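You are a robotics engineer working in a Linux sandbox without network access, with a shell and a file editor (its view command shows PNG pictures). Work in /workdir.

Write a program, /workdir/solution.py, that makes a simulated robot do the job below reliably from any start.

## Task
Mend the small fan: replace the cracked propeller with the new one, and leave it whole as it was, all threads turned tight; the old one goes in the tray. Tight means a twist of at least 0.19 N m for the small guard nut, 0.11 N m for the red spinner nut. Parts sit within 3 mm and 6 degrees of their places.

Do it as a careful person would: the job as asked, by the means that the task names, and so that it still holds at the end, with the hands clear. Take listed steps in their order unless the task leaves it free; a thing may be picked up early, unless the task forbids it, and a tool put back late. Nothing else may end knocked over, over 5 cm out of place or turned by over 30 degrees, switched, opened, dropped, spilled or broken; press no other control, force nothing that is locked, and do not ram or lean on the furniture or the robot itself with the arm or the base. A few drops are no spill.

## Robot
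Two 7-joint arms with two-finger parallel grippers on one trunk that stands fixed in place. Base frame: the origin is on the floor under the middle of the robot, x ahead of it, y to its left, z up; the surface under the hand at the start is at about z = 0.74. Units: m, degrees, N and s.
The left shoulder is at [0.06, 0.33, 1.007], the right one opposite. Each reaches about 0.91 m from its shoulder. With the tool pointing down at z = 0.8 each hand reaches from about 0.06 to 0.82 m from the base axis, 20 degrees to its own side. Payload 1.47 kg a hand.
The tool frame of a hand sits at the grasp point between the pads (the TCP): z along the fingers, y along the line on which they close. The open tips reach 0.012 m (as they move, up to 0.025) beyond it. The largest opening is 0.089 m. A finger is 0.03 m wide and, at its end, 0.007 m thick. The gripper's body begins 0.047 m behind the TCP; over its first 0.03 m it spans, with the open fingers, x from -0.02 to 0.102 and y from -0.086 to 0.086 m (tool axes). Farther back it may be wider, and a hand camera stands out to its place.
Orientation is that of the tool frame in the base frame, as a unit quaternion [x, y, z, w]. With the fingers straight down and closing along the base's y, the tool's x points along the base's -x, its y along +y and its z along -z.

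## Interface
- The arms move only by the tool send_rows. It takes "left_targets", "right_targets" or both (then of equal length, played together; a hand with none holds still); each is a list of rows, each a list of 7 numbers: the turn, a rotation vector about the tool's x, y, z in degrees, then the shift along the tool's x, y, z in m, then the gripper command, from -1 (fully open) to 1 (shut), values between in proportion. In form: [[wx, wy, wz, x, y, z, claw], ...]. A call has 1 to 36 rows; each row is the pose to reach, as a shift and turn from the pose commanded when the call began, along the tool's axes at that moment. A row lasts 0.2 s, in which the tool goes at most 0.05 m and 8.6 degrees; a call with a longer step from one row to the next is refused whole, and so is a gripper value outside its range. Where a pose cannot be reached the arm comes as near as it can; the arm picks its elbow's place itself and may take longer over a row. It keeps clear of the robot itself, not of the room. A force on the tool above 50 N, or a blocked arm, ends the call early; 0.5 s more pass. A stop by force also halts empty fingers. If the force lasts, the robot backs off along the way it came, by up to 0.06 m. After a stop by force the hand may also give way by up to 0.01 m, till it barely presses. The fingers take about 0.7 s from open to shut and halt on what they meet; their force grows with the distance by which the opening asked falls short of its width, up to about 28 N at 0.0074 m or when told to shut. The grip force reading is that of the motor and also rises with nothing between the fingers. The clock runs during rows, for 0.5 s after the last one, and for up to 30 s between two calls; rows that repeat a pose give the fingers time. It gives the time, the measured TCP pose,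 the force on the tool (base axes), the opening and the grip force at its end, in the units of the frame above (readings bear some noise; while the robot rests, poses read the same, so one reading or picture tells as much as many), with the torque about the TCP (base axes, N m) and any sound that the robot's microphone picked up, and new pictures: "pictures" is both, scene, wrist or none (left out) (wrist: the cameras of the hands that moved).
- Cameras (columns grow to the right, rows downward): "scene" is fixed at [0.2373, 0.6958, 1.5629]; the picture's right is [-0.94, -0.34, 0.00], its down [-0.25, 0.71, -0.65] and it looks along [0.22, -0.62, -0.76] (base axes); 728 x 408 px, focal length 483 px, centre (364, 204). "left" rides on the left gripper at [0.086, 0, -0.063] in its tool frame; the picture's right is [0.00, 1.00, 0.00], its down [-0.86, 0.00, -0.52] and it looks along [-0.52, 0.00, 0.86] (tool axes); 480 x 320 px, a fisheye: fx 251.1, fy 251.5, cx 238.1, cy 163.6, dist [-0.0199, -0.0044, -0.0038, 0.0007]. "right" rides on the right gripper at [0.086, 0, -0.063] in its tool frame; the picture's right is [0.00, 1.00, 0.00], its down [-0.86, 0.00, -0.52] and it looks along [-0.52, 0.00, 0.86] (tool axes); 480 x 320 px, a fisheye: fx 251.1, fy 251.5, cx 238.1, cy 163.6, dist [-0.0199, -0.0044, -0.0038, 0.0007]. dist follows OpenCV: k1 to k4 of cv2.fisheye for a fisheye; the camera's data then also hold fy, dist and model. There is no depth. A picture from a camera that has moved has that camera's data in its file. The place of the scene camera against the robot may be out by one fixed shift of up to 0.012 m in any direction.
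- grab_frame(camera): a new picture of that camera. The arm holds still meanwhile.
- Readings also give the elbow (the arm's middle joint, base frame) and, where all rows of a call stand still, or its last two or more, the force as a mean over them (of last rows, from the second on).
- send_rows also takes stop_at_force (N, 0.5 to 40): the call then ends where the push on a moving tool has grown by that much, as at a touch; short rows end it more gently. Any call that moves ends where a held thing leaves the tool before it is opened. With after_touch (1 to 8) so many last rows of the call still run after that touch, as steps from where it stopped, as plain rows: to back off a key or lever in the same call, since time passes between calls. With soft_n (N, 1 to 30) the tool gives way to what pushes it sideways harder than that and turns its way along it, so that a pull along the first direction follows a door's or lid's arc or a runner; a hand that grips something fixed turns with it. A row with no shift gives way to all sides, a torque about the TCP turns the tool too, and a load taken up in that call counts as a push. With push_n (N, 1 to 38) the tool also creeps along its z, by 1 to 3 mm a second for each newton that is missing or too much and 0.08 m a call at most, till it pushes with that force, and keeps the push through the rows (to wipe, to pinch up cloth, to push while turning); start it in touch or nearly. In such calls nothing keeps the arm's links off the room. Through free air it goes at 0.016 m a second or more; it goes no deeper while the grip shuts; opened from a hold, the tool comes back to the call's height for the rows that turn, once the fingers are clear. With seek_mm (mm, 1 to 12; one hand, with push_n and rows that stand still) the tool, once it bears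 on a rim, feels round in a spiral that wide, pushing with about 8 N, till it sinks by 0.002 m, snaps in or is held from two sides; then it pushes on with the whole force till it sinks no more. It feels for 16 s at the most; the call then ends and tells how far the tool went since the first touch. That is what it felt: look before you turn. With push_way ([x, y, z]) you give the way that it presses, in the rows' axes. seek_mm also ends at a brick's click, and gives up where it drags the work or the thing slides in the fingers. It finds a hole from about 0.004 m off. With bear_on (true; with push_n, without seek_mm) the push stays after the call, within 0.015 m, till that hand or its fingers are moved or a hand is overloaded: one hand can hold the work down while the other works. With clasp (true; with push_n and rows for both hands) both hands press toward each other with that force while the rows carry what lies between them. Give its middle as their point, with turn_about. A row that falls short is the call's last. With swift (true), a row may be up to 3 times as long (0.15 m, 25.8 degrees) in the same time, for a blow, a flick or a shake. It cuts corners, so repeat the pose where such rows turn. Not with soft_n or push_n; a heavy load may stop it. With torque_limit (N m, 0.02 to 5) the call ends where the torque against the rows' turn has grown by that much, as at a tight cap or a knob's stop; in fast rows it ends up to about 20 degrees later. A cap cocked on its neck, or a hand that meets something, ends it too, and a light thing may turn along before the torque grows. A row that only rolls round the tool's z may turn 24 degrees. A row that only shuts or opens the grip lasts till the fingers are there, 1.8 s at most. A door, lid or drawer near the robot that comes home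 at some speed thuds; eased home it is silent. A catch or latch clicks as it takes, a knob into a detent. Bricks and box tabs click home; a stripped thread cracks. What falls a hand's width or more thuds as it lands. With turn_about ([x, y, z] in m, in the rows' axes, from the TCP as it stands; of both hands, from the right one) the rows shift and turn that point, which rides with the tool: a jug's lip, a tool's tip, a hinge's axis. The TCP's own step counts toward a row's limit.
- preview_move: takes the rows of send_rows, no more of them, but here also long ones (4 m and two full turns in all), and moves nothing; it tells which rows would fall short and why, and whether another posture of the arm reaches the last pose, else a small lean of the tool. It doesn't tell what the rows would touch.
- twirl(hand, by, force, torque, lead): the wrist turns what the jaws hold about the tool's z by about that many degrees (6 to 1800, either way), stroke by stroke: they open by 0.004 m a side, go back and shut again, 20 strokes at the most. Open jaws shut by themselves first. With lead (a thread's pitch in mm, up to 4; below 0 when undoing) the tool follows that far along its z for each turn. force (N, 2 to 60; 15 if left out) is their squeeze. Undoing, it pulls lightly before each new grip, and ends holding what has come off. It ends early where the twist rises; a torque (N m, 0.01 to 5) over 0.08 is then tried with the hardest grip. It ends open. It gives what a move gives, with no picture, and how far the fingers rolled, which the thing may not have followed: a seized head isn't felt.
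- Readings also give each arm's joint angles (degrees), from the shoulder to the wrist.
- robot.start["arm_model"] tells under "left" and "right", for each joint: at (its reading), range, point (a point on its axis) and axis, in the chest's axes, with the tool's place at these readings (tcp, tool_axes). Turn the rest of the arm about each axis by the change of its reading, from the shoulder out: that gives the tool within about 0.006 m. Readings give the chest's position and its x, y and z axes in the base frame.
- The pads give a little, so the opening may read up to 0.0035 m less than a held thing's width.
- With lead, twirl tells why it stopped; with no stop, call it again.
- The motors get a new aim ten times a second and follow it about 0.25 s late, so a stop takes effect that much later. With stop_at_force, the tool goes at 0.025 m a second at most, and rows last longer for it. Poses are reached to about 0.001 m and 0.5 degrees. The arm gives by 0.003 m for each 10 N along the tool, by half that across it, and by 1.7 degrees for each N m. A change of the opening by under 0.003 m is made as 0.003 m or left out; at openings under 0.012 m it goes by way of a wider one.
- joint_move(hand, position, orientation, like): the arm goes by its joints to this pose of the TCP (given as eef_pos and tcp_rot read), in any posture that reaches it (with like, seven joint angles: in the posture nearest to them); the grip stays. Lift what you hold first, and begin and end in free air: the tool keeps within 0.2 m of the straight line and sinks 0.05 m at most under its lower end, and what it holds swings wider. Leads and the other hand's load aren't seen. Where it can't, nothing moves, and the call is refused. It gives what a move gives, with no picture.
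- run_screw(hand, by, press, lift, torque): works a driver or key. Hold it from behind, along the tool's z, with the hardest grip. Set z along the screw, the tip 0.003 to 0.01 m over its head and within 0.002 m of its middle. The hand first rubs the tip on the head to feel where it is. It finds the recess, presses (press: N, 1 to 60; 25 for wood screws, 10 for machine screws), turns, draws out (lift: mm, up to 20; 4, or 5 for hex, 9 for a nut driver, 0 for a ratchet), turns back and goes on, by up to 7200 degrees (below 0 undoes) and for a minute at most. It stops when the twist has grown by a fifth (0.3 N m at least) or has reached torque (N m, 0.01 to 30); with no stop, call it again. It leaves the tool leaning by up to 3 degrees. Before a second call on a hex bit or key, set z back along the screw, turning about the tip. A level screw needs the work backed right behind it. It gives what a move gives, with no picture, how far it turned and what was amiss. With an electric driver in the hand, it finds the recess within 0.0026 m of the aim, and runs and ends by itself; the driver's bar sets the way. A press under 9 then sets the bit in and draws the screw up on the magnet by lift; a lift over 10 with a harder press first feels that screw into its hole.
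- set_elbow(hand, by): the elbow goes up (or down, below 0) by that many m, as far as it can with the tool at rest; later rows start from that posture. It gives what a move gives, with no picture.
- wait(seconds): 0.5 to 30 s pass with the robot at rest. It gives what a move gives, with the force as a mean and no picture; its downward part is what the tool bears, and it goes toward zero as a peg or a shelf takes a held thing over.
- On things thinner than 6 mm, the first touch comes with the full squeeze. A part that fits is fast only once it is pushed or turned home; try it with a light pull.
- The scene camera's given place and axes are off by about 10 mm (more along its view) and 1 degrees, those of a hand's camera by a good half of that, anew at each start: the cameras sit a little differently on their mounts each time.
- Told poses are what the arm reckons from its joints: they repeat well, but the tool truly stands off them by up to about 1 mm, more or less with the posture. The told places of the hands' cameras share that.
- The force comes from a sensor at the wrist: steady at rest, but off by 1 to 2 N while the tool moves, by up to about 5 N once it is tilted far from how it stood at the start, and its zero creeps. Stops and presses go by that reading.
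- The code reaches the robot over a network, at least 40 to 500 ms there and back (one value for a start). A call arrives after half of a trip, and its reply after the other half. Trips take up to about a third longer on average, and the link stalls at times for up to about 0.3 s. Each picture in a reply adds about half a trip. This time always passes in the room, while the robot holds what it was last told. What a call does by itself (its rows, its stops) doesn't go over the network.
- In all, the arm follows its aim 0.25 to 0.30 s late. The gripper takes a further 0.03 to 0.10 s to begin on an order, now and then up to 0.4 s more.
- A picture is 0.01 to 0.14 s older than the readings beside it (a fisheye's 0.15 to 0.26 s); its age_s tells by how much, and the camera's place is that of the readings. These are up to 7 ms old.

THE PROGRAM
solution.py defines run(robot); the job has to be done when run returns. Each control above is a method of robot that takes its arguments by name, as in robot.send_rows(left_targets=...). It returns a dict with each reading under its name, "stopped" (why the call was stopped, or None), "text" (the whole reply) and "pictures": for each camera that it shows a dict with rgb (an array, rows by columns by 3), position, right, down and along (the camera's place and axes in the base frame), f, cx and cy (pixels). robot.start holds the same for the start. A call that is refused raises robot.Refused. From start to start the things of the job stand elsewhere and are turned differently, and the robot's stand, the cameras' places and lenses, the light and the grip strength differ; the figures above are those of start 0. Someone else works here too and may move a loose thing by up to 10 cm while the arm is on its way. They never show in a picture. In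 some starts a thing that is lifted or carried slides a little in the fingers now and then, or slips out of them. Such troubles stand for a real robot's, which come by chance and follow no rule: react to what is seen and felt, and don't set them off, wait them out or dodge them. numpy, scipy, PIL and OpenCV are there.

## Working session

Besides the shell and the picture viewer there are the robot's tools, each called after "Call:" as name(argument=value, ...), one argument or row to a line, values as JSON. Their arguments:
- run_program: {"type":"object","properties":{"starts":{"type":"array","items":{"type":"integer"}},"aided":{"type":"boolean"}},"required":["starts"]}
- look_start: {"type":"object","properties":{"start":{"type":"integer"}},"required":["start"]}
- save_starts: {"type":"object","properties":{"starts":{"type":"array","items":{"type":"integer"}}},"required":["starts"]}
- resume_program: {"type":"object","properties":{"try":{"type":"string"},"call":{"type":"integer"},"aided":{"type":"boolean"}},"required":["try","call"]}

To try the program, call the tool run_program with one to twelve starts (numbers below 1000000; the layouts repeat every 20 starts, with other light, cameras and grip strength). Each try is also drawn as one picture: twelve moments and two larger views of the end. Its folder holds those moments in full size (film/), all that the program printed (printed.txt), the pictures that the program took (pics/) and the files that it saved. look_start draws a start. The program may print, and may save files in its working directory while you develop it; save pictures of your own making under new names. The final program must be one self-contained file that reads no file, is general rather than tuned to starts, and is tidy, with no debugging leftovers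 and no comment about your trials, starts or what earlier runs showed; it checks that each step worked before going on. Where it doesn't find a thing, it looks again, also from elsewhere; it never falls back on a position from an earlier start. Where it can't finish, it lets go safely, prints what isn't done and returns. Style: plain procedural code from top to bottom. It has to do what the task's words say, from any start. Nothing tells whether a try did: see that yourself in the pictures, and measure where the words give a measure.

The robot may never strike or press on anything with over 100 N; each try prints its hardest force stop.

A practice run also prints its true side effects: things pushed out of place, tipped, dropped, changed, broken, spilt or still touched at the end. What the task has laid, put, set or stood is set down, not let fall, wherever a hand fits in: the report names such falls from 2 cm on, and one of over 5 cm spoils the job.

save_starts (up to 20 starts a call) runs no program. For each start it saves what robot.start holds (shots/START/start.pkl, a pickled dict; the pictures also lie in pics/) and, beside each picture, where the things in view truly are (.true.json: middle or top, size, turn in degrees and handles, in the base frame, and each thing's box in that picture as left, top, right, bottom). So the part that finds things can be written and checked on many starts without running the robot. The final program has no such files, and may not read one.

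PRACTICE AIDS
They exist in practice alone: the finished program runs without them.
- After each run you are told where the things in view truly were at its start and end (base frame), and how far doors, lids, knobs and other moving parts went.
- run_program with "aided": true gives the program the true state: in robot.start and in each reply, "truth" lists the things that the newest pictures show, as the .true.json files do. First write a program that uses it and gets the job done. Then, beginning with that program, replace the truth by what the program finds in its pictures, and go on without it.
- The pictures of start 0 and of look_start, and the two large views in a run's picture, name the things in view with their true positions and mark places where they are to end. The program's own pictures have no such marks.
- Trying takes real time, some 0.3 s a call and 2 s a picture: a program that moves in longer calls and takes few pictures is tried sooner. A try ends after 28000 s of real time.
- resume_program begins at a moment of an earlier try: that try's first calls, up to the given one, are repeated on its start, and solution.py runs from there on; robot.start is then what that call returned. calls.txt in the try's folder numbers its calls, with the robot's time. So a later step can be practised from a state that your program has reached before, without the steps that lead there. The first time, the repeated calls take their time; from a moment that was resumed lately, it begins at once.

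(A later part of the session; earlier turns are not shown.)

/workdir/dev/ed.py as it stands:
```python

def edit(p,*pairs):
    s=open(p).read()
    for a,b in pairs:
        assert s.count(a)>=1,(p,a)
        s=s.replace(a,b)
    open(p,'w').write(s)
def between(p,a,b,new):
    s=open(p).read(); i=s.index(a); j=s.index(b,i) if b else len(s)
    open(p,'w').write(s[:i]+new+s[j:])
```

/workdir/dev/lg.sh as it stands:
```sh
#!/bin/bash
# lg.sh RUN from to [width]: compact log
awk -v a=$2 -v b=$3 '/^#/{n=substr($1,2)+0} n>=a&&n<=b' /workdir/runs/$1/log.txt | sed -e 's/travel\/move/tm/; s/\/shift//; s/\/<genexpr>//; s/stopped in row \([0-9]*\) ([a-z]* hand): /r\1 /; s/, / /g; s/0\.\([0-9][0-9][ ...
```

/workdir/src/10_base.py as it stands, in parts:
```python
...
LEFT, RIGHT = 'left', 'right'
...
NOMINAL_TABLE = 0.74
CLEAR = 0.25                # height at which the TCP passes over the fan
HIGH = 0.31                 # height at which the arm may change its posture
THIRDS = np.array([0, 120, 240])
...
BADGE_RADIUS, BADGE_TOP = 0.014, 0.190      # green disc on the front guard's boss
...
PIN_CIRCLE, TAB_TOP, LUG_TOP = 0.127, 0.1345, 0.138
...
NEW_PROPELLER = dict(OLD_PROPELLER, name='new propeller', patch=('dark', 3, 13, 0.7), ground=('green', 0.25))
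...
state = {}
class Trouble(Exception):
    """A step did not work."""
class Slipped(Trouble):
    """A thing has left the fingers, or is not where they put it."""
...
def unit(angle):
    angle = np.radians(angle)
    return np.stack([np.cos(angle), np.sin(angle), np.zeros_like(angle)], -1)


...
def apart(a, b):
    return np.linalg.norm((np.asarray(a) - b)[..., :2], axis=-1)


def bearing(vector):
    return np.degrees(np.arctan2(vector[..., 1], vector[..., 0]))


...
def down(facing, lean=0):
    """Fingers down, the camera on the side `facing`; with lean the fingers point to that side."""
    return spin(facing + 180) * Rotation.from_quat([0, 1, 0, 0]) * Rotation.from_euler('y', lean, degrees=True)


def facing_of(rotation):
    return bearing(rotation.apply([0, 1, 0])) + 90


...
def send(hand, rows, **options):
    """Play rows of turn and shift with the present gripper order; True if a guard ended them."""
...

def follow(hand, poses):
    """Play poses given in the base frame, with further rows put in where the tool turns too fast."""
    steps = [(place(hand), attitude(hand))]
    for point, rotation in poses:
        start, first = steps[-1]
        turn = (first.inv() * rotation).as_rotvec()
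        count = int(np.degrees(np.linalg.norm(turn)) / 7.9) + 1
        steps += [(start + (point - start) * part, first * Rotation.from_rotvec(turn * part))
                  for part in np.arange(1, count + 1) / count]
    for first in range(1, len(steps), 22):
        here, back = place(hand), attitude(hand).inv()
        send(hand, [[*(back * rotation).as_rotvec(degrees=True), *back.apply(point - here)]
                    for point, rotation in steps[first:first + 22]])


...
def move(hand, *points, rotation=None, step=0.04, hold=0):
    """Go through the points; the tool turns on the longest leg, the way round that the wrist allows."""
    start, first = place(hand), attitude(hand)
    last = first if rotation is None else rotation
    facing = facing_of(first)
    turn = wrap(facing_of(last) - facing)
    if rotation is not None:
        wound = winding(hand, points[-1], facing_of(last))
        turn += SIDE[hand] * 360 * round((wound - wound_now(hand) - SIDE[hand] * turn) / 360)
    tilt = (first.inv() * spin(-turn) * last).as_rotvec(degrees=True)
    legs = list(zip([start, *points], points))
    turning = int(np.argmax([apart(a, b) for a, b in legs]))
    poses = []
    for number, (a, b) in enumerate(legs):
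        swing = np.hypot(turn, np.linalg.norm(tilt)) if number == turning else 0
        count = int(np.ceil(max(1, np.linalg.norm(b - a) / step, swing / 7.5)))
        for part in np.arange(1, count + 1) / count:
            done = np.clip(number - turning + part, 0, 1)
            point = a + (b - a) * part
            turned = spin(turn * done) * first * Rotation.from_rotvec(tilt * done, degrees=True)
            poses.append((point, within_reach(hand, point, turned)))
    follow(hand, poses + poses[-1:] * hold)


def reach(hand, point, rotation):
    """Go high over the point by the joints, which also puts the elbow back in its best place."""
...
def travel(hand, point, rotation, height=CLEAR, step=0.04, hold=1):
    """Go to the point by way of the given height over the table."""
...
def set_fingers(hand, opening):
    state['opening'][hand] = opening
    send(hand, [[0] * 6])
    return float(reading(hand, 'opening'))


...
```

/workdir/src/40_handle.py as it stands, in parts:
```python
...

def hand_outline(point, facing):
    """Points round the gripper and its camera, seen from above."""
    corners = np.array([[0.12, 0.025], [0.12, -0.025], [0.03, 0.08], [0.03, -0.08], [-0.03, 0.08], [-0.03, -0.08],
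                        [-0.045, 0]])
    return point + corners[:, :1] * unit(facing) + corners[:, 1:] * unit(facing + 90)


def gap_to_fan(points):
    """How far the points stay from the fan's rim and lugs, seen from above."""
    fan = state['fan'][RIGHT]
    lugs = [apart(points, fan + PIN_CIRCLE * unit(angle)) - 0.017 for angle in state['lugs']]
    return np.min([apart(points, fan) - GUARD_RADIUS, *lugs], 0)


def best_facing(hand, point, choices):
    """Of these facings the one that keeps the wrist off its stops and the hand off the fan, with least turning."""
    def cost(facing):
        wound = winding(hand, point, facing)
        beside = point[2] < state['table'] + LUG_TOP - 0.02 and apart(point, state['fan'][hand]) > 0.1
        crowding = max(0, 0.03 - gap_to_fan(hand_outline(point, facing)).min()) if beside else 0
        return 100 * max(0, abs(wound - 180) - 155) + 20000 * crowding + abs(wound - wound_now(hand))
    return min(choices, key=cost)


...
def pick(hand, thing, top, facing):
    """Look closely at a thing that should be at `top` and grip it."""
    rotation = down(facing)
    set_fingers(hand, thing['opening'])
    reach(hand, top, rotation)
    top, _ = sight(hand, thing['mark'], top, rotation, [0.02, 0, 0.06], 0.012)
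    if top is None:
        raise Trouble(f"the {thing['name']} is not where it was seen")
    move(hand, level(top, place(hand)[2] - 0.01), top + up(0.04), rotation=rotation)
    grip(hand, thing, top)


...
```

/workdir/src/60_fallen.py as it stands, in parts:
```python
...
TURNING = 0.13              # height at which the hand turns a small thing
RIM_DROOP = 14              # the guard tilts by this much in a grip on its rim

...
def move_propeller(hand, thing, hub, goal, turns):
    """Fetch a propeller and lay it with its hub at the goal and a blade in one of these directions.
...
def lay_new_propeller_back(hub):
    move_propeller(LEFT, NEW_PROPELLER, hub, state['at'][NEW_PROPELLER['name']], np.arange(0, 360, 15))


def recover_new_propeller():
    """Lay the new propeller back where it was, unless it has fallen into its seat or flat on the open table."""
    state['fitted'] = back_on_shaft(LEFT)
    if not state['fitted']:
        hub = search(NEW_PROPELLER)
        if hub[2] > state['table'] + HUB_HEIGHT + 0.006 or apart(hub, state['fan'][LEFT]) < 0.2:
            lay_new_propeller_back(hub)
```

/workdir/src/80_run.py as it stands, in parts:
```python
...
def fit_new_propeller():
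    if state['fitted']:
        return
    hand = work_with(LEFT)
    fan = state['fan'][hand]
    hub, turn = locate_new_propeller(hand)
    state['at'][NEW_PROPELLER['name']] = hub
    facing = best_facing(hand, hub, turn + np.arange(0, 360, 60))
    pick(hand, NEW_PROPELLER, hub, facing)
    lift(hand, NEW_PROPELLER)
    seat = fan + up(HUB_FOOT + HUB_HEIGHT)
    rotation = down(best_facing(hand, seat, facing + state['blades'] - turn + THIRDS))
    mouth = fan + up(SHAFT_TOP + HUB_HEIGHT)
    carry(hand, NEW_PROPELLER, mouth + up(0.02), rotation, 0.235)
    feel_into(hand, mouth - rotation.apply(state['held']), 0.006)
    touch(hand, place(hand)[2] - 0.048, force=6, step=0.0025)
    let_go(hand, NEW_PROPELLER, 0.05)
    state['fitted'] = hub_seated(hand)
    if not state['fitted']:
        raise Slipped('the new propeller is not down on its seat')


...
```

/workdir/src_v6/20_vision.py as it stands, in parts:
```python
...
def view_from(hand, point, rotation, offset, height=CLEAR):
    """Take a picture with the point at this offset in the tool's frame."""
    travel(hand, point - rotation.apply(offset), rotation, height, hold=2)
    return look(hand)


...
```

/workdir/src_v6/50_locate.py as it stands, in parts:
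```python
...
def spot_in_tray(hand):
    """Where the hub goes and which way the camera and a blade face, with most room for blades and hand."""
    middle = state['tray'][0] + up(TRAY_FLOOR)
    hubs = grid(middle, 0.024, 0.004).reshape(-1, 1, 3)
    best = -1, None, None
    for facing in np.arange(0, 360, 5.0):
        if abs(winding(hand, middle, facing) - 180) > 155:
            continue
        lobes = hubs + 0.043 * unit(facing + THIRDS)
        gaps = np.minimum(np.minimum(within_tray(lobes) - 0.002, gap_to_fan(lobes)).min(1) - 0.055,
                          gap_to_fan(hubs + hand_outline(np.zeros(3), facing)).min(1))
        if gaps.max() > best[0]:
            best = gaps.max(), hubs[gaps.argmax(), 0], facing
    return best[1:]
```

View /workdir/runs/041_start214/film.png

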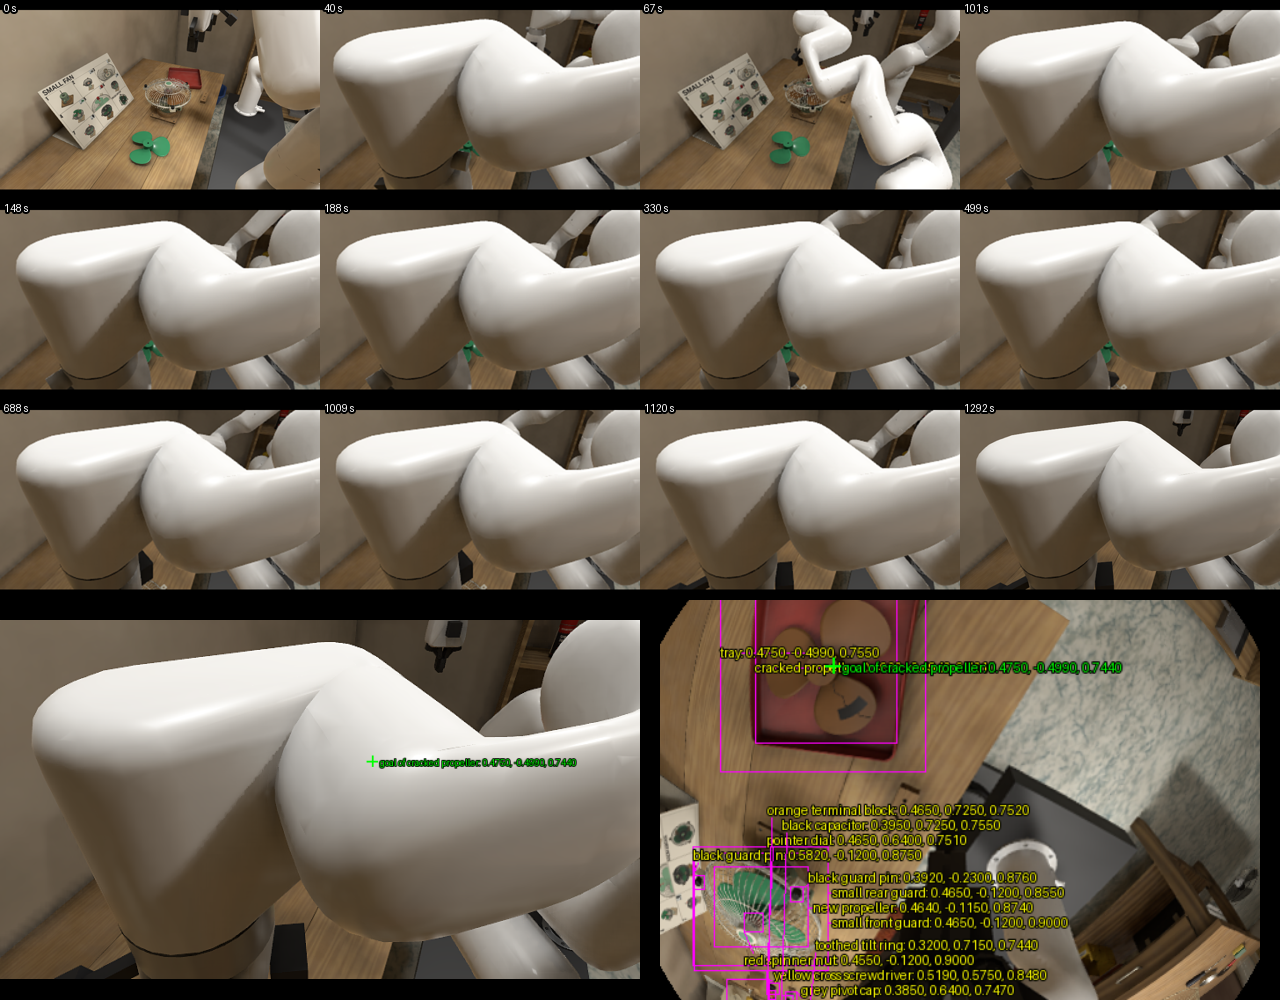

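```bash
cd /workdir && cp -r src src_v7 && cat > /tmp/e3.py <<'EOF'
import sys; sys.path.insert(0,'dev')
from ed import *
edit('src/10_base.py',
("""CLEAR = 0.25                # height at which the TCP passes over the fan
""","""LOW = 0.225                 # below this height the TCP comes down slowly, ready to stop
CLEAR = 0.25                # height at which the TCP passes over the fan
"""),
("def follow(hand, poses):","def follow(hand, poses, **options):"),
("""        send(hand, [[*(back * rotation).as_rotvec(degrees=True), *back.apply(point - here)]
                    for point, rotation in steps[first:first + 22]])
""","""        rows = [[*(back * rotation).as_rotvec(degrees=True), *back.apply(point - here)]
                for point, rotation in steps[first:first + 22]]
        if send(hand, rows, **options):
            raise Trouble('the hand met something on its way')
"""),
("""    follow(hand, poses + poses[-1:] * hold)
""","""    poses += poses[-1:] * hold
    low = [point[2] < min(start[2] - 0.005, state['table'] + LOW) for point, _ in poses]
    first_low = [*low, True].index(True)
    follow(hand, poses[:first_low])
    follow(hand, poses[first_low:], stop_at_force=10)
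"""))
edit('src/20_vision.py',
("""    \"\"\"Take a picture with the point at this offset in the tool's frame.\"\"\"
    travel(hand, point - rotation.apply(offset), rotation, height, hold=2)
""","""    \"\"\"Take a picture with the point at this offset in the tool's frame, or from higher up if the fan is in the way.\"\"\"
    spot = point - rotation.apply(offset)
    if spot[2] < state['table'] + BADGE_TOP and hand_gap(spot, facing_of(rotation)) < 0.01:
        spot[2] = state['table'] + BADGE_TOP
    travel(hand, spot, rotation, height, hold=2)
"""))
edit('src/40_handle.py',
("""def hand_outline(point, facing):
    \"\"\"Points round the gripper and its camera, seen from above.\"\"\"
    corners = np.array([[0.12, 0.025], [0.12, -0.025], [0.03, 0.08], [0.03, -0.08], [-0.03, 0.08], [-0.03, -0.08],
                        [-0.045, 0]])
    return point + corners[:, :1] * unit(facing) + corners[:, 1:] * unit(facing + 90)


""",""),
("""def best_facing(hand, point, choices):""","""def hand_gap(point, facing):
    \"\"\"How far the gripper and its camera stay from the fan, seen from above.\"\"\"
    half = np.array([[0.12, 0.025], [0.075, 0.05], [0.03, 0.08], [0, 0.08], [-0.03, 0.08], [-0.035, 0.04], [-0.045, 0]])
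    ahead, aside = np.r_[half, half * [1, -1]].T
    return gap_to_fan(point + np.outer(ahead, unit(facing)) + np.outer(aside, unit(facing + 90))).min(-1)


def beside_fan(point):
    return point[2] < state['table'] + LUG_TOP - 0.02 and apart(point, state['fan'][RIGHT]) > 0.03


def best_facing(hand, point, choices):"""),
("""        beside = point[2] < state['table'] + LUG_TOP - 0.02 and apart(point, state['fan'][hand]) > 0.1
        crowding = max(0, 0.03 - gap_to_fan(hand_outline(point, facing)).min()) if beside else 0
""","""        crowding = max(0, 0.03 - hand_gap(point, facing)) if beside_fan(point) else 0
"""),
("""    rotation = down(facing)
    set_fingers(hand, thing['opening'])
    reach(hand, top, rotation)
    top, _ = sight""","""    if beside_fan(top) and hand_gap(top, facing) < 0.002:
        raise Slipped(f"the {thing['name']} lies too near the fan", top)
    rotation = down(facing)
    set_fingers(hand, thing['opening'])
    reach(hand, top, rotation)
    top, _ = sight"""))
edit('src/40_handle.py', ("lies too near the fan\", top)", "lies too near the fan\")"))
edit('src/50_locate.py',
("""                          gap_to_fan(hubs + hand_outline(np.zeros(3), facing)).min(1))
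""","""                          hand_gap(hubs, facing))
"""))
edit('src/80_run.py',
("    state['at'][NEW_PROPELLER['name']] = hub\n","    state['at'].setdefault(NEW_PROPELLER['name'], hub)\n"))
edit('src/60_fallen.py',
("apart(hub, state['fan'][LEFT]) < 0.2:","apart(hub, state['fan'][LEFT]) < 0.22:"))
EOF
python /tmp/e3.py; grep -n "hand_outline" src/*.py; grep -h "pick/grip/set_fingers" runs/04[01]*/log.txt | wc -l; grep -h "PRINT" runs/0[2-4]*/log.txt | grep -v "done:" | sed 's/PRINT t=[0-9.]* //' | cut -c1-70 | sort | uniq -c | sort -rn | head -50
```

```text
58
    104 the held thing slipped out; trying again
     49 not found; trying again
     38 The fan is mended.
     32 the fingers did not get the fallen front guard; trying again
     23 the held thing slipped out; recovering it
     18 the fingers did not get the fallen pin; trying again
     10 a pin is not where it should be; trying again
      9 the fingers cannot get at the fallen new propeller; trying again
      9 the fingers came down on the front guard; trying again
      8 the front guard was not found; trying again
      5 the new propeller is not down on its seat; recovering it
      5 the fingers did not get the pin; trying again
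      4 the pin was passed to the other hand; trying again
      4 the fingers did not get the fallen spinner nut; trying again
      4 the fingers cannot get at the fallen spinner nut; trying again
      4 the fingers cannot get at the fallen front guard; trying again
      4 the fingers came down on the new propeller; trying again
      3 a pin is not where it should be
      3 a pin does not stand in the block; trying again
      2 the pin is not where it was put; trying again
      2 the new propeller is not down on its seat; trying again
      2 the front guard is not where it was seen; trying again
      2 the front guard is not down in its seat; trying again
      2 the fingers did not get the fallen cracked propeller; trying again
      2 the fingers did not get a pin; trying again
      2 stopped in row 14 (right hand): the force on the tool passed its limit
      2 a pin does not stand in the block; recovering it
      1 there is no room for the front guard; trying again
      1 the spinner nut is not where it was seen; trying again
      1 the held thing slipped out park_pin
      1 the held thing slipped out fit_guard
      1 the held thing slipped out discard_old_propeller
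      1 the front guard slipped out; trying again
      1 the fingers did not get the spinner nut; trying again
      1 the fingers did not close on the spinner nut; trying again
      1 the fingers did not close on the new propeller; trying again
      1 the fingers did not close on the front guard; trying again
      1 stopped in row 7 (right hand): the force on the tool passed its limit 
      1 stopped in row 5 (right hand): the force on the tool passed its limit 
      1 stopped in row 1 (right hand): the force on the tool passed its limit 
      1 PRINT yaw error 4.4241
      1 PRINT yaw error 2.0106
      1 PRINT yaw error -4.2821
      1 PRINT yaw error -3.9078
      1 PRINT yaw error -2.4328
```

```bash
cd /workdir && grep -H "passed its limit" runs/0*/log.txt | grep -v PRINT | sed -e 's/\/log.txt//; s/ p \[.*passed its limit/ .../' | cut -c1-170
```

```text
runs/036_start200:#250 t535.5 R park_pins/recover_pin/turn_small/lay/travel/move  ... at 60 N (the readings are from after the stop); the commanded pose is now the measur
runs/036_start200:#309 t677.2 R park_pins/recover_pin/turn_small/lay/travel/move  ... at 60 N (the readings are from after the stop); the commanded pose is now the measur
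runs/036_start201:#441 t1023.3 R discard_old_propeller/recover_old_propeller/grab_propeller/grab/set_fingers  ... at 50 N (the readings are from after the stop); the comm
runs/036_start201:#443 t1025.8 R discard_old_propeller/put_back/touch/shift  ... at 50 N (the readings are from after the stop); the commanded pose is now the measured on
runs/036_start204:#705 t1519.9 L recover_spinner/search/search/work_with/rest/reach joint_move ... at 50 N (the readings are from after the stop); the commanded pose is n
runs/041_start214:#284 t679.8 R fit_spinner/pick/sight/view_from/travel/move  ... at 154 N (the readings are from after the stop); the commanded pose is now the measured 
runs/041_start214:#293 t700.0 R fit_spinner/pick/sight/view_from/travel/move  ... at 52 N (the readings are from after the stop); the commanded pose is now the measured o
```

```bash
cd /workdir && dev/lg.sh 036_start200 244 251 230; echo; dev/lg.sh 036_start201 436 444 230; echo; dev/lg.sh 036_start204 697 706 230
```

```text
#244 R park_pins/recover_pin/turn_small/grab/move p [.3733 -.3953 .9219] fac 60.3 tilt 0.3 F [-0.1 0.4 0.4] Tz 0.01 w .0363 
#245 R park_pins/recover_pin/turn_small/grab p [.3742 -.3951 .8418] fac 60.3 tilt 0.3 F [0.0 0.1 0.4] Tz 0.01 w .0363 
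#246 R park_pins/recover_pin/turn_small/grab p [.374 -.3949 .7726] fac 60.3 tilt 0.1 F [-0.2 0.0 0.5] Tz 0.0 w .0363 
#247 R park_pins/recover_pin/turn_small/grab/sf p [.3736 -.3948 .7726] fac 60.2 tilt 0.1 F [-0.4 -0.1 0.5] Tz -0.02 w .0187 
#248 R park_pins/recover_pin/turn_small/grab/lift p [.3732 -.3948 .8427] fac 60.2 tilt 0.3 F [0.0 0.1 -1.4] Tz 0.0 w .0183 
#249 R park_pins/recover_pin/turn_small/lay/move p [.3732 -.3942 .9388] fac 60.2 tilt 0.3 F [-0.1 0.1 -1.7] Tz 0.0 w .0183 
#250 R park_pins/recover_pin/turn_small/lay/tm p [.5852 -.258 .991] fac 91.1 tilt 2.8 F [-5.9 -0.3 -0.8] Tz 0.03 w .0187 ['r14 the force on the tool passed its limit at 60 N (the readings are from after the stop); the commanded po
PRINT t=535.5 r14 the force on the tool passed its limit at 60 N (the readings are from after the stop); the commanded pose is now the measured one; trying again
#251 R park_pins/put_back p [.5839 -.2592 1.0406] fac 90.8 tilt 2.6 F [-0.1 0.2 -1.5] Tz 0.0 w .0187 

#436 R discard_old_propeller/recover_old_propeller/grab_propeller/grab/reach/move p [.3529 -.1376 1.049] fac 113.4 tilt 0.2 F [0.0 0.0 -0.1] Tz -0.01 w .072 
#437 R discard_old_propeller/recover_old_propeller/grab_propeller/grab/reach joint_move p [.3528 -.1365 1.0485] fac -46.7 tilt 0.1 F [-0.3 -0.2 0.4] Tz -0.01 w .072 
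#438 R discard_old_propeller/recover_old_propeller/grab_propeller/grab/move p [.3514 -.137 .9373] fac -46.5 tilt 0.2 F [0.2 -0.1 0.1] Tz 0.0 w .072 
#439 R discard_old_propeller/recover_old_propeller/grab_propeller/grab p [.3531 -.1368 .8573] fac -46.5 tilt 0.1 F [0.1 -0.1 0.1] Tz -0.01 w .072 
#440 R discard_old_propeller/recover_old_propeller/grab_propeller/grab p [.353 -.1369 .7872] fac -46.5 tilt 0.0 F [-0.3 -0.2 0.3] Tz 0.0 w .072 
#441 R discard_old_propeller/recover_old_propeller/grab_propeller/grab/sf p [.3517 -.1383 .7869] fac -46.7 tilt 0.6 F [-1.2 -0.7 0.7] Tz 0.0 w .0384 ['r1 the force on the tool passed its limit at 50 N (the readings are from after 
PRINT t=1023.3 r1 the force on the tool passed its limit at 50 N (the readings are from after the stop); the commanded pose is now the measured one; trying again
#442 R discard_old_propeller/put_back p [.3463 -.1428 .791] fac -46.9 tilt 1.3 F [-3.8 -4.5 5.7] Tz -0.04 w .0163 ['r3 TOUCH']
#443 R discard_old_propeller/put_back/touch p [.3457 -.1435 .7917] fac -46.9 tilt 1.7 F [-2.1 -1.6 2.4] Tz -0.01 w .0156 ['r3 the force on the tool passed its limit at 50 N (the readings are from after the stop); the commanded pos
LOST cracked propeller [-.0001 .0003 .2033]
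#444 R discard_old_propeller/recover_old_propeller/search/search/locate_tray/survey/reach/move p [.3456 -.1444 1.0487] fac -46.9 tilt 1.6 F [0.0 0.0 -0.3] Tz 0.0 w .0152 

#697 L recover_spinner/turn_small/grab p [.4038 -.1861 .9305] fac 14.9 tilt 59.6 F [-0.4 0.8 -0.4] Tz -0.12 w .0579 ['left hand out of reach approached as far as the arm can: row 2 (row 2: the arm would meet the other arm; short b
#698 L recover_spinner/turn_small/grab p [.4533 -.1736 .8376] fac 14.8 tilt 59.6 F [-0.4 0.6 -0.3] Tz -0.1 w .0579 
#699 L recover_spinner/turn_small/grab p [.464 -.1699 .8168] fac 15.0 tilt 59.7 F [-0.1 0.6 -0.4] Tz -0.09 w .0579 
#700 L recover_spinner/turn_small/grab/sf p [.4638 -0.17 .8167] fac 14.8 tilt 59.6 F [-0.3 0.7 -0.2] Tz -0.1 w 0.0 
#701 L recover_spinner/turn_small/grab/sf p [.4638 -.1699 .8167] fac 14.8 tilt 59.6 F [-0.5 0.7 -0.1] Tz -0.12 w .0576 
#702 L recover_spinner/turn_small/grab p [.4029 -.1871 .8542] fac 14.8 tilt 59.6 F [-0.5 0.5 -0.3] Tz -0.09 w .0576 ['left hand out of reach approached as far as the arm can: row 10 (row 10: the arm would meet the other arm; short
PRINT t=1516.7 the fingers did not get the fallen spinner nut; trying again
#703 L put_back p [.4029 -.1871 .854] fac 15.0 tilt 59.7 F [-0.4 0.5 -0.4] Tz -0.08 w .0576 ['left hand out of reach approached as far as the arm can: row 1 (row 1: the arm would meet the other arm; short by 0.01 m and 0.0 degrees
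LOST spinner nut [-.1285 -.4573 .2618]
#704 L recover_spinner/search/search/work_with/rest/reach/move p [.4029 -.1871 .8541] fac 14.8 tilt 59.6 F [-0.4 0.6 -0.4] Tz -0.1 w .0576 ['left hand out of reach approached as far as the arm can: row 1 (row 1: the arm would meet
#705 L recover_spinner/search/search/work_with/rest/reach joint_move p [.4406 -.1257 .8854] fac 24.5 tilt 51.2 F [-0.9 0.5 6.2] Tz -0.04 w .0584 ['stopped (left hand): the force on the tool passed its limit at 50 N (the readings a
#706 R recover_spinner/search/search/locate_tray/survey/sf p [.2997 -.5296 1.089] fac -116.2 tilt 0.1 F [0.2 -0.8 0.0] Tz 0.01 w .0888 
```

```bash
cd /workdir && cat > /tmp/e4.py <<'EOF'
import sys; sys.path.insert(0,'dev')
from ed import *
edit('src/60_fallen.py',
("""    move_propeller(LEFT, NEW_PROPELLER, hub, state['at'][NEW_PROPELLER['name']], np.arange(0, 360, 15))
""","""    goal = state['at'][NEW_PROPELLER['name']]
    off = goal - state['fan'][LEFT]
    goal = goal + max(0, ELBOW_ROOM - apart(off, 0)) * unit(bearing(off))
    move_propeller(LEFT, NEW_PROPELLER, hub, goal, np.arange(0, 360, 15))
"""),
("apart(hub, state['fan'][LEFT]) < 0.22:","apart(hub, state['fan'][LEFT]) < ELBOW_ROOM:"),
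("""RIM_DROOP = 14 ""","""ELBOW_ROOM = 0.22           # this far from the fan's axis the hand has room to take a propeller
RIM_DROOP = 14 """))
edit('src/60_fallen.py', ("ELBOW_ROOM = 0.22           #","FREE_RADIUS = 0.22          #"), ("ELBOW_ROOM","FREE_RADIUS"))
EOF
python /tmp/e4.py && dev/build.sh dev
```

```text
1856 solution.py
```

Call:
run_program(
  starts=[214,225,226,227,228,229,230,231,232,233,234,235],
  aided=true,
)

```text
start 214: the program ran to its end; ended at 1229 s after 505 calls; force stops 0; side effects: none; picture: runs/042_start214/film.png
truly, at the start (base frame, m): new propeller middle [0.447, 0.148, 0.757], turned 83.0 degrees; small front guard middle [0.465, -0.12, 0.9], turned -90.0 degrees; small rear guard middle [0.465, -0.12, 0.855], turned -90.0 degrees; small guard nut middle [0.455, -0.12, 0.842], turned -90.0 degrees; red spinner nut middle [0.455, -0.12, 0.9], turned -90.0 degrees; black guard pin middle [0.582, -0.12, 0.876], turned -90.0 degrees; black guard pin middle [0.391, -0.01, 0.876], turned -90.0 degrees; black guard pin middle [0.391, -0.23, 0.876], turned -90.0 degrees; cracked propeller middle [0.455, -0.13, 0.874], turned -90.0 degrees; guard scrap top [0.475, -0.499, 0.744], turned -72.0 degrees
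truly, at the end (base frame, m): new propeller middle [0.464, -0.115, 0.874], turned 30.0 degrees; small front guard middle [0.465, -0.12, 0.9], turned -90.0 degrees; small rear guard middle [0.465, -0.12, 0.855], turned -90.0 degrees; red spinner nut middle [0.455, -0.12, 0.9], turned -66.0 degrees; black guard pin middle [0.582, -0.12, 0.875], turned -89.0 degrees; black guard pin middle [0.392, -0.23, 0.875], turned -90.0 degrees; cracked propeller middle [0.463, -0.494, 0.761], turned 135.0 degrees; guard scrap top [0.475, -0.499, 0.744], turned -72.0 degrees; yellow cross screwdriver middle [0.519, 0.575, 0.848], turned 83.0 degrees; red fibre washer middle [0.31, 0.63, 0.751], turned -90.0 degrees; grey pivot cap middle [0.385, 0.64, 0.747], turned -90.0 degrees; tray middle [0.475, -0.499, 0.755], turned -72.0 degrees; toothed tilt ring middle [0.32, 0.715, 0.744], turned -90.0 degrees; pointer dial middle [0.465, 0.64, 0.751], turned -60.0 degrees; black capacitor middle [0.395, 0.725, 0.755], turned -96.0 degrees; orange terminal block middle [0.465, 0.725, 0.752], turned -85.0 degrees
the held thing slipped out; trying again
The fan is mended.

start 225: the program ran to its end; ended at 1386 s after 557 calls; force stops 0; side effects: none; picture: runs/042_start225/film.png
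truly, at the start (base frame, m): new propeller middle [0.587, 0.399, 0.757], turned -84.0 degrees; small front guard middle [0.565, 0.03, 0.9], turned -90.0 degrees; small rear guard middle [0.565, 0.03, 0.855], turned -90.0 degrees; red spinner nut middle [0.555, 0.03, 0.9], turned -90.0 degrees; black guard pin middle [0.682, 0.03, 0.876], turned -90.0 degrees; black guard pin middle [0.491, 0.14, 0.876], turned -90.0 degrees; black guard pin middle [0.492, -0.08, 0.876], turned -90.0 degrees; cracked propeller middle [0.555, 0.02, 0.874], turned -90.0 degrees; guard scrap top [0.6, -0.248, 0.744], turned -93.0 degrees
truly, at the end (base frame, m): new propeller middle [0.555, 0.02, 0.874], turned -89.0 degrees; small front guard middle [0.565, 0.03, 0.9], turned -90.0 degrees; small rear guard middle [0.565, 0.03, 0.855], turned -90.0 degrees; red spinner nut middle [0.555, 0.03, 0.9], turned 154.0 degrees; black guard pin middle [0.682, 0.03, 0.876], turned -76.0 degrees; cracked propeller middle [0.589, -0.235, 0.761], turned 126.0 degrees; guard scrap top [0.6, -0.248, 0.744], turned -93.0 degrees; rubber cord bush middle [0.485, 0.72, 0.755], turned -90.0 degrees; red fibre washer middle [0.41, 0.78, 0.751], turned -90.0 degrees
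the spinner nut is not where it was seen; trying again
the spinner nut lies too near the fan; trying again
The fan is mended.

start 226: the program ran to its end; ended at 1104 s after 439 calls; force stops 0; side effects: none; picture: runs/042_start226/film.png
truly, at the start (base frame, m): new propeller middle [0.511, 0.295, 0.757], turned -5.0 degrees; small front guard middle [0.515, -0.02, 0.9], turned -90.0 degrees; small rear guard middle [0.515, -0.02, 0.855], turned -90.0 degrees; small guard nut middle [0.505, -0.02, 0.842], turned -90.0 degrees; black guard pin middle [0.632, -0.02, 0.876], turned -90.0 degrees; black guard pin middle [0.441, 0.09, 0.876], turned -90.0 degrees; black guard pin middle [0.442, -0.13, 0.876], turned -90.0 degrees; cracked propeller middle [0.505, -0.03, 0.874], turned -90.0 degrees; guard scrap top [0.484, -0.395, 0.744], turned -124.0 degrees
truly, at the end (base frame, m): new propeller middle [0.504, -0.03, 0.874], turned -94.0 degrees; small front guard middle [0.515, -0.02, 0.9], turned -90.0 degrees; small rear guard middle [0.515, -0.02, 0.855], turned -90.0 degrees; red spinner nut middle [0.505, -0.02, 0.9], turned 170.0 degrees; black guard pin middle [0.632, -0.02, 0.876], turned -89.0 degrees; black guard pin middle [0.441, 0.09, 0.876], turned -91.0 degrees; black guard pin middle [0.442, -0.13, 0.876], turned -90.0 degrees; cracked propeller middle [0.485, -0.391, 0.761], turned 141.0 degrees; guard scrap top [0.484, -0.395, 0.744], turned -124.0 degrees; yellow cross screwdriver middle [0.569, 0.675, 0.848], turned 83.0 degrees; rubber cord bush middle [0.435, 0.67, 0.755], turned -90.0 degrees; red fibre washer middle [0.36, 0.73, 0.751], turned -90.0 degrees; tray middle [0.484, -0.395, 0.755], turned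 -124.0 degrees; grey pivot cap middle [0.435, 0.74, 0.747], turned -90.0 degrees
The fan is mended.

start 227: the program ran to its end; ended at 1198 s after 464 calls; force stops 0; side effects: none; picture: runs/042_start227/film.png
truly, at the start (base frame, m): new propeller middle [0.532, 0.327, 0.757], turned -2.0 degrees; small front guard middle [0.615, 0.03, 0.9], turned -90.0 degrees; small rear guard middle [0.615, 0.03, 0.855], turned -90.0 degrees; small guard nut middle [0.605, 0.03, 0.842], turned -90.0 degrees; red spinner nut middle [0.605, 0.03, 0.9], turned -90.0 degrees; black guard pin middle [0.541, 0.14, 0.876], turned -90.0 degrees; black guard pin middle [0.541, -0.08, 0.876], turned -90.0 degrees; cracked propeller middle [0.605, 0.02, 0.874], turned -90.0 degrees; guard scrap top [0.666, -0.316, 0.744], turned -116.0 degrees
truly, at the end (base frame, m): new propeller middle [0.606, 0.02, 0.874], turned -86.0 degrees; small front guard middle [0.615, 0.031, 0.9], turned -90.0 degrees; small rear guard middle [0.615, 0.03, 0.855], turned -90.0 degrees; small guard nut middle [0.605, 0.03, 0.842], turned -88.0 degrees; red spinner nut middle [0.605, 0.03, 0.9], turned 101.0 degrees; black guard pin middle [0.732, 0.03, 0.875], turned -90.0 degrees; black guard pin middle [0.542, 0.14, 0.876], turned -91.0 degrees; cracked propeller middle [0.667, -0.318, 0.761], turned 155.0 degrees; guard scrap top [0.666, -0.316, 0.744], turned -116.0 degrees; rubber cord bush middle [0.535, 0.72, 0.755], turned -90.0 degrees; red fibre washer middle [0.46, 0.78, 0.751], turned -90.0 degrees
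The fan is mended.

start 228: the program ran to its end; ended at 1333 s after 563 calls; force stops 1, the hardest at 50 N; side effects: none; picture: runs/042_start228/film.png
truly, at the start (base frame, m): new propeller middle [0.499, 0.287, 0.757], turned 6.0 degrees; small front guard middle [0.565, 0.03, 0.9], turned -90.0 degrees; small rear guard middle [0.565, 0.03, 0.855], turned -90.0 degrees; small guard nut middle [0.555, 0.03, 0.842], turned -90.0 degrees; red spinner nut middle [0.555, 0.03, 0.9], turned -90.0 degrees; black guard pin middle [0.682, 0.03, 0.876], turned -90.0 degrees; black guard pin middle [0.491, 0.14, 0.876], turned -90.0 degrees; black guard pin middle [0.492, -0.08, 0.876], turned -90.0 degrees; cracked propeller middle [0.555, 0.02, 0.874], turned -90.0 degrees; guard scrap top [0.689, -0.236, 0.744], turned -85.0 degrees
truly, at the end (base frame, m): new propeller middle [0.564, 0.035, 0.874], turned 30.0 degrees; small front guard middle [0.565, 0.03, 0.9], turned -90.0 degrees; small rear guard middle [0.565, 0.03, 0.855], turned -90.0 degrees; red spinner nut middle [0.555, 0.03, 0.9], turned -161.0 degrees; black guard pin middle [0.682, 0.03, 0.875], turned -89.0 degrees; black guard pin middle [0.492, -0.08, 0.875], turned -88.0 degrees; cracked propeller middle [0.69, -0.236, 0.761], turned 85.0 degrees; guard scrap top [0.689, -0.236, 0.744], turned -85.0 degrees; rubber cord bush middle [0.485, 0.72, 0.755], turned -90.0 degrees; red fibre washer middle [0.41, 0.78, 0.751], turned -90.0 degrees; yellow cross screwdriver middle [0.619, 0.725, 0.848], turned 83.0 degrees
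the fingers did not close on the spinner nut; trying again
stopped in row 8 (right hand): the force on the tool passed its limit at 50 N (the readings are from after the stop); the commanded pose is now the measured one; trying again
the fingers came down on the spinner nut; trying again
The fan is mended.

start 229: the program ran to its end; ended at 1330 s after 552 calls; force stops 0; side effects: none; picture: runs/042_start229/film.png
truly, at the start (base frame, m): new propeller middle [0.377, 0.289, 0.757], turned 108.0 degrees; small front guard middle [0.465, -0.07, 0.9], turned -90.0 degrees; small rear guard middle [0.465, -0.07, 0.855], turned -90.0 degrees; small guard nut middle [0.455, -0.07, 0.842], turned -90.0 degrees; red spinner nut middle [0.455, -0.07, 0.9], turned -90.0 degrees; black guard pin middle [0.582, -0.07, 0.876], turned -90.0 degrees; black guard pin middle [0.391, 0.04, 0.876], turned -90.0 degrees; black guard pin middle [0.392, -0.18, 0.876], turned -90.0 degrees; cracked propeller middle [0.455, -0.08, 0.874], turned -90.0 degrees; guard scrap top [0.526, -0.342, 0.744], turned -58.0 degrees; tray middle [0.526, -0.342, 0.755], turned -58.0 degrees
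truly, at the end (base frame, m): new propeller middle [0.464, -0.065, 0.874], turned 29.0 degrees; small front guard middle [0.465, -0.07, 0.9], turned -90.0 degrees; small rear guard middle [0.465, -0.07, 0.855], turned -90.0 degrees; small guard nut middle [0.455, -0.07, 0.842], turned -89.0 degrees; red spinner nut middle [0.455, -0.07, 0.9], turned 119.0 degrees; black guard pin middle [0.582, -0.07, 0.876], turned -68.0 degrees; black guard pin middle [0.392, 0.04, 0.876], turned 108.0 degrees; black guard pin middle [0.392, -0.18, 0.876], turned -87.0 degrees; cracked propeller middle [0.535, -0.328, 0.761], turned 95.0 degrees; guard scrap top [0.526, -0.342, 0.744], turned -58.0 degrees; yellow cross screwdriver middle [0.519, 0.625, 0.848], turned 83.0 degrees; rubber cord bush middle [0.385, 0.62, 0.755], turned -90.0 degrees; red fibre washer middle [0.31, 0.68, 0.751], turned -90.0 degrees; grey pivot cap middle [0.385, 0.69, 0.747], turned -90.0 degrees; pointer dial middle [0.465, 0.69, 0.751], turned -60.0 degrees; black capacitor middle [0.395, 0.775, 0.755], turned -96.0 degrees
the held thing slipped out; trying again
The fan is mended.

start 230: the program ran to its end; ended at 1086 s after 444 calls; force stops 0; side effects: none; picture: runs/042_start230/film.png
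truly, at the start (base frame, m): new propeller middle [0.436, 0.39, 0.757], turned 157.0 degrees; small front guard middle [0.465, 0.03, 0.9], turned -90.0 degrees; small rear guard middle [0.465, 0.03, 0.855], turned -90.0 degrees; small guard nut middle [0.455, 0.03, 0.842], turned -90.0 degrees; red spinner nut middle [0.455, 0.03, 0.9], turned -90.0 degrees; black guard pin middle [0.582, 0.03, 0.876], turned -90.0 degrees; black guard pin middle [0.391, 0.14, 0.876], turned -90.0 degrees; black guard pin middle [0.392, -0.08, 0.876], turned -90.0 degrees; cracked propeller middle [0.455, 0.02, 0.874], turned -90.0 degrees; guard scrap top [0.463, -0.192, 0.744], turned -91.0 degrees; tray middle [0.463, -0.192, 0.755], turned -91.0 degrees
truly, at the end (base frame, m): new propeller middle [0.446, 0.035, 0.874], turned 149.0 degrees; small front guard middle [0.465, 0.03, 0.9], turned -90.0 degrees; small rear guard middle [0.465, 0.03, 0.855], turned -90.0 degrees; red spinner nut middle [0.455, 0.03, 0.9], turned 150.0 degrees; black guard pin middle [0.582, 0.03, 0.876], turned -90.0 degrees; black guard pin middle [0.392, -0.08, 0.876], turned -90.0 degrees; cracked propeller middle [0.48, -0.185, 0.761], turned 52.0 degrees; guard scrap top [0.463, -0.192, 0.744], turned -91.0 degrees; yellow cross screwdriver middle [0.519, 0.725, 0.848], turned 83.0 degrees; rubber cord bush middle [0.385, 0.72, 0.755], turned -90.0 degrees; red fibre washer middle [0.31, 0.78, 0.751], turned -90.0 degrees; grey pivot cap middle [0.385, 0.79, 0.747], turned -90.0 degrees
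The fan is mended.

start 231: the program ran to its end; ended at 1163 s after 468 calls; force stops 0; side effects: none; picture: runs/042_start231/film.png
truly, at the start (base frame, m): new propeller middle [0.485, 0.367, 0.757], turned -70.0 degrees; small front guard middle [0.565, 0.08, 0.9], turned -90.0 degrees; small rear guard middle [0.565, 0.08, 0.855], turned -90.0 degrees; small guard nut middle [0.555, 0.08, 0.842], turned -90.0 degrees; red spinner nut middle [0.555, 0.08, 0.9], turned -90.0 degrees; black guard pin middle [0.682, 0.08, 0.876], turned -90.0 degrees; black guard pin middle [0.491, 0.19, 0.876], turned -90.0 degrees; black guard pin middle [0.491, -0.03, 0.876], turned -90.0 degrees; cracked propeller middle [0.555, 0.07, 0.874], turned -90.0 degrees; guard scrap top [0.679, -0.274, 0.744], turned -89.0 degrees
truly, at the end (base frame, m): new propeller middle [0.555, 0.07, 0.874], turned -90.0 degrees; small front guard middle [0.565, 0.08, 0.9], turned -90.0 degrees; small rear guard middle [0.565, 0.08, 0.855], turned -90.0 degrees; red spinner nut middle [0.555, 0.08, 0.9], turned -30.0 degrees; black guard pin middle [0.682, 0.08, 0.875], turned -91.0 degrees; black guard pin middle [0.492, 0.19, 0.876], turned -90.0 degrees; black guard pin middle [0.492, -0.03, 0.876], turned -90.0 degrees; cracked propeller middle [0.67, -0.285, 0.761], turned -161.0 degrees; guard scrap top [0.679, -0.274, 0.744], turned -89.0 degrees; rubber cord bush middle [0.485, 0.77, 0.755], turned -90.0 degrees
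the front guard is not where it was seen; trying again
The fan is mended.

start 232: the program ran to its end; ended at 1334 s after 544 calls; force stops 0; side effects: none; picture: runs/042_start232/film.png
truly, at the start (base frame, m): new propeller middle [0.543, 0.301, 0.757], turned -147.0 degrees; small front guard middle [0.565, -0.02, 0.9], turned -90.0 degrees; small rear guard middle [0.565, -0.02, 0.855], turned -90.0 degrees; red spinner nut middle [0.555, -0.02, 0.9], turned -90.0 degrees; black guard pin middle [0.682, -0.02, 0.876], turned -90.0 degrees; black guard pin middle [0.491, 0.09, 0.876], turned -90.0 degrees; black guard pin middle [0.492, -0.13, 0.876], turned -90.0 degrees; cracked propeller middle [0.555, -0.03, 0.874], turned -90.0 degrees; guard scrap top [0.601, -0.266, 0.744], turned -62.0 degrees
truly, at the end (base frame, m): new propeller middle [0.546, -0.015, 0.874], turned 151.0 degrees; small front guard middle [0.564, -0.02, 0.9], turned -90.0 degrees; small rear guard middle [0.565, -0.02, 0.855], turned -90.0 degrees; red spinner nut middle [0.555, -0.02, 0.9], turned -61.0 degrees; black guard pin middle [0.682, -0.02, 0.876], turned -89.0 degrees; black guard pin middle [0.491, 0.09, 0.875], turned -94.0 degrees; black guard pin middle [0.492, -0.13, 0.876], turned -89.0 degrees; cracked propeller middle [0.587, -0.264, 0.761], turned 144.0 degrees; guard scrap top [0.601, -0.266, 0.744], turned -62.0 degrees; rubber cord bush middle [0.485, 0.67, 0.755], turned -90.0 degrees; red fibre washer middle [0.41, 0.73, 0.751], turned -90.0 degrees; yellow cross screwdriver middle [0.619, 0.675, 0.848], turned 83.0 degrees; grey pivot cap middle [0.485, 0.74, 0.747], turned -90.0 degrees
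the held thing slipped out; trying again
the held thing slipped out; trying again
The fan is mended.

start 233: the program ran to its end; ended at 1403 s after 546 calls; force stops 0; side effects: none; picture: runs/042_start233/film.png
truly, at the start (base frame, m): new propeller middle [0.473, 0.413, 0.757], turned 91.0 degrees; small front guard middle [0.515, -0.02, 0.9], turned -90.0 degrees; small rear guard middle [0.515, -0.02, 0.855], turned -90.0 degrees; small guard nut middle [0.505, -0.02, 0.842], turned -90.0 degrees; red spinner nut middle [0.505, -0.02, 0.9], turned -90.0 degrees; black guard pin middle [0.632, -0.02, 0.876], turned -90.0 degrees; black guard pin middle [0.441, 0.09, 0.876], turned -90.0 degrees; black guard pin middle [0.442, -0.13, 0.876], turned -90.0 degrees; cracked propeller middle [0.505, -0.03, 0.874], turned -90.0 degrees; guard scrap top [0.669, -0.301, 0.744], turned -94.0 degrees
truly, at the end (base frame, m): new propeller middle [0.514, -0.015, 0.874], turned 27.0 degrees; small front guard middle [0.515, -0.02, 0.9], turned -90.0 degrees; small rear guard middle [0.515, -0.02, 0.855], turned -90.0 degrees; small guard nut middle [0.505, -0.02, 0.842], turned -88.0 degrees; red spinner nut middle [0.505, -0.02, 0.9], turned 139.0 degrees; black guard pin middle [0.632, -0.02, 0.875], turned -77.0 degrees; black guard pin middle [0.441, 0.09, 0.876], turned 141.0 degrees; black guard pin middle [0.442, -0.13, 0.875], turned -89.0 degrees; cracked propeller middle [0.67, -0.289, 0.761], turned 25.0 degrees; guard scrap top [0.669, -0.301, 0.744], turned -94.0 degrees; yellow cross screwdriver middle [0.569, 0.675, 0.848], turned 83.0 degrees; rubber cord bush middle [0.435, 0.67, 0.755], turned -90.0 degrees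; grey pivot cap middle [0.435, 0.74, 0.747], turned -90.0 degrees
the held thing slipped out; trying again
The fan is mended.

start 234: the program ran to its end; ended at 1237 s after 492 calls; force stops 0; side effects: none; picture: runs/042_start234/film.png
truly, at the start (base frame, m): new propeller middle [0.447, 0.149, 0.757], turned 83.0 degrees; small front guard middle [0.465, -0.12, 0.9], turned -90.0 degrees; small rear guard middle [0.465, -0.12, 0.855], turned -90.0 degrees; small guard nut middle [0.455, -0.12, 0.842], turned -90.0 degrees; red spinner nut middle [0.455, -0.12, 0.9], turned -90.0 degrees; black guard pin middle [0.582, -0.12, 0.876], turned -90.0 degrees; black guard pin middle [0.392, -0.01, 0.876], turned -90.0 degrees; black guard pin middle [0.392, -0.23, 0.876], turned -90.0 degrees; cracked propeller middle [0.455, -0.13, 0.874], turned -90.0 degrees; guard scrap top [0.475, -0.499, 0.744], turned -72.0 degrees; tray middle [0.475, -0.499, 0.755], turned -72.0 degrees
truly, at the end (base frame, m): new propeller middle [0.464, -0.114, 0.874], turned 30.0 degrees; small front guard middle [0.45, -0.129, 0.9], turned 150.0 degrees; small rear guard middle [0.465, -0.12, 0.855], turned -90.0 degrees; red spinner nut middle [0.455, -0.12, 0.9], turned 114.0 degrees; black guard pin middle [0.582, -0.12, 0.876], turned -73.0 degrees; black guard pin middle [0.392, -0.01, 0.876], turned -90.0 degrees; black guard pin middle [0.392, -0.23, 0.877], turned -88.0 degrees; cracked propeller middle [0.462, -0.494, 0.761], turned 133.0 degrees; guard scrap top [0.475, -0.499, 0.744], turned -72.0 degrees; yellow cross screwdriver middle [0.519, 0.575, 0.848], turned 83.0 degrees; rubber cord bush middle [0.385, 0.57, 0.755], turned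 -90.0 degrees; red fibre washer middle [0.31, 0.63, 0.751], turned -90.0 degrees; grey pivot cap middle [0.385, 0.64, 0.747], turned -90.0 degrees; tray middle [0.475, -0.499, 0.755], turned -72.0 degrees; pointer dial middle [0.465, 0.64, 0.751], turned -60.0 degrees; black capacitor middle [0.395, 0.725, 0.755], turned -96.0 degrees
the held thing slipped out; trying again
The fan is mended.

start 235: the program ran to its end; ended at 1244 s after 492 calls; force stops 0; side effects: none; picture: runs/042_start235/film.png
truly, at the start (base frame, m): new propeller middle [0.687, 0.223, 0.757], turned -95.0 degrees; small front guard middle [0.615, 0.03, 0.9], turned -90.0 degrees; small rear guard middle [0.615, 0.03, 0.855], turned -90.0 degrees; small guard nut middle [0.605, 0.03, 0.842], turned -90.0 degrees; red spinner nut middle [0.605, 0.03, 0.9], turned -90.0 degrees; black guard pin middle [0.732, 0.03, 0.876], turned -90.0 degrees; black guard pin middle [0.541, 0.14, 0.876], turned -90.0 degrees; black guard pin middle [0.541, -0.08, 0.876], turned -90.0 degrees; cracked propeller middle [0.605, 0.02, 0.874], turned -90.0 degrees; guard scrap top [0.573, -0.282, 0.744], turned -105.0 degrees
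truly, at the end (base frame, m): new propeller middle [0.604, 0.02, 0.874], turned -93.0 degrees; small front guard middle [0.615, 0.031, 0.9], turned -90.0 degrees; small rear guard middle [0.615, 0.03, 0.855], turned -90.0 degrees; small guard nut middle [0.605, 0.03, 0.842], turned -87.0 degrees; red spinner nut middle [0.605, 0.03, 0.9], turned 118.0 degrees; black guard pin middle [0.732, 0.03, 0.875], turned -91.0 degrees; black guard pin middle [0.541, 0.14, 0.875], turned -91.0 degrees; black guard pin middle [0.542, -0.08, 0.877], turned -88.0 degrees; cracked propeller middle [0.568, -0.263, 0.761], turned 140.0 degrees; guard scrap top [0.576, -0.282, 0.744], turned -105.0 degrees; rubber cord bush middle [0.535, 0.72, 0.755], turned -90.0 degrees
the front guard is not where it was seen; trying again
The fan is mended.
```

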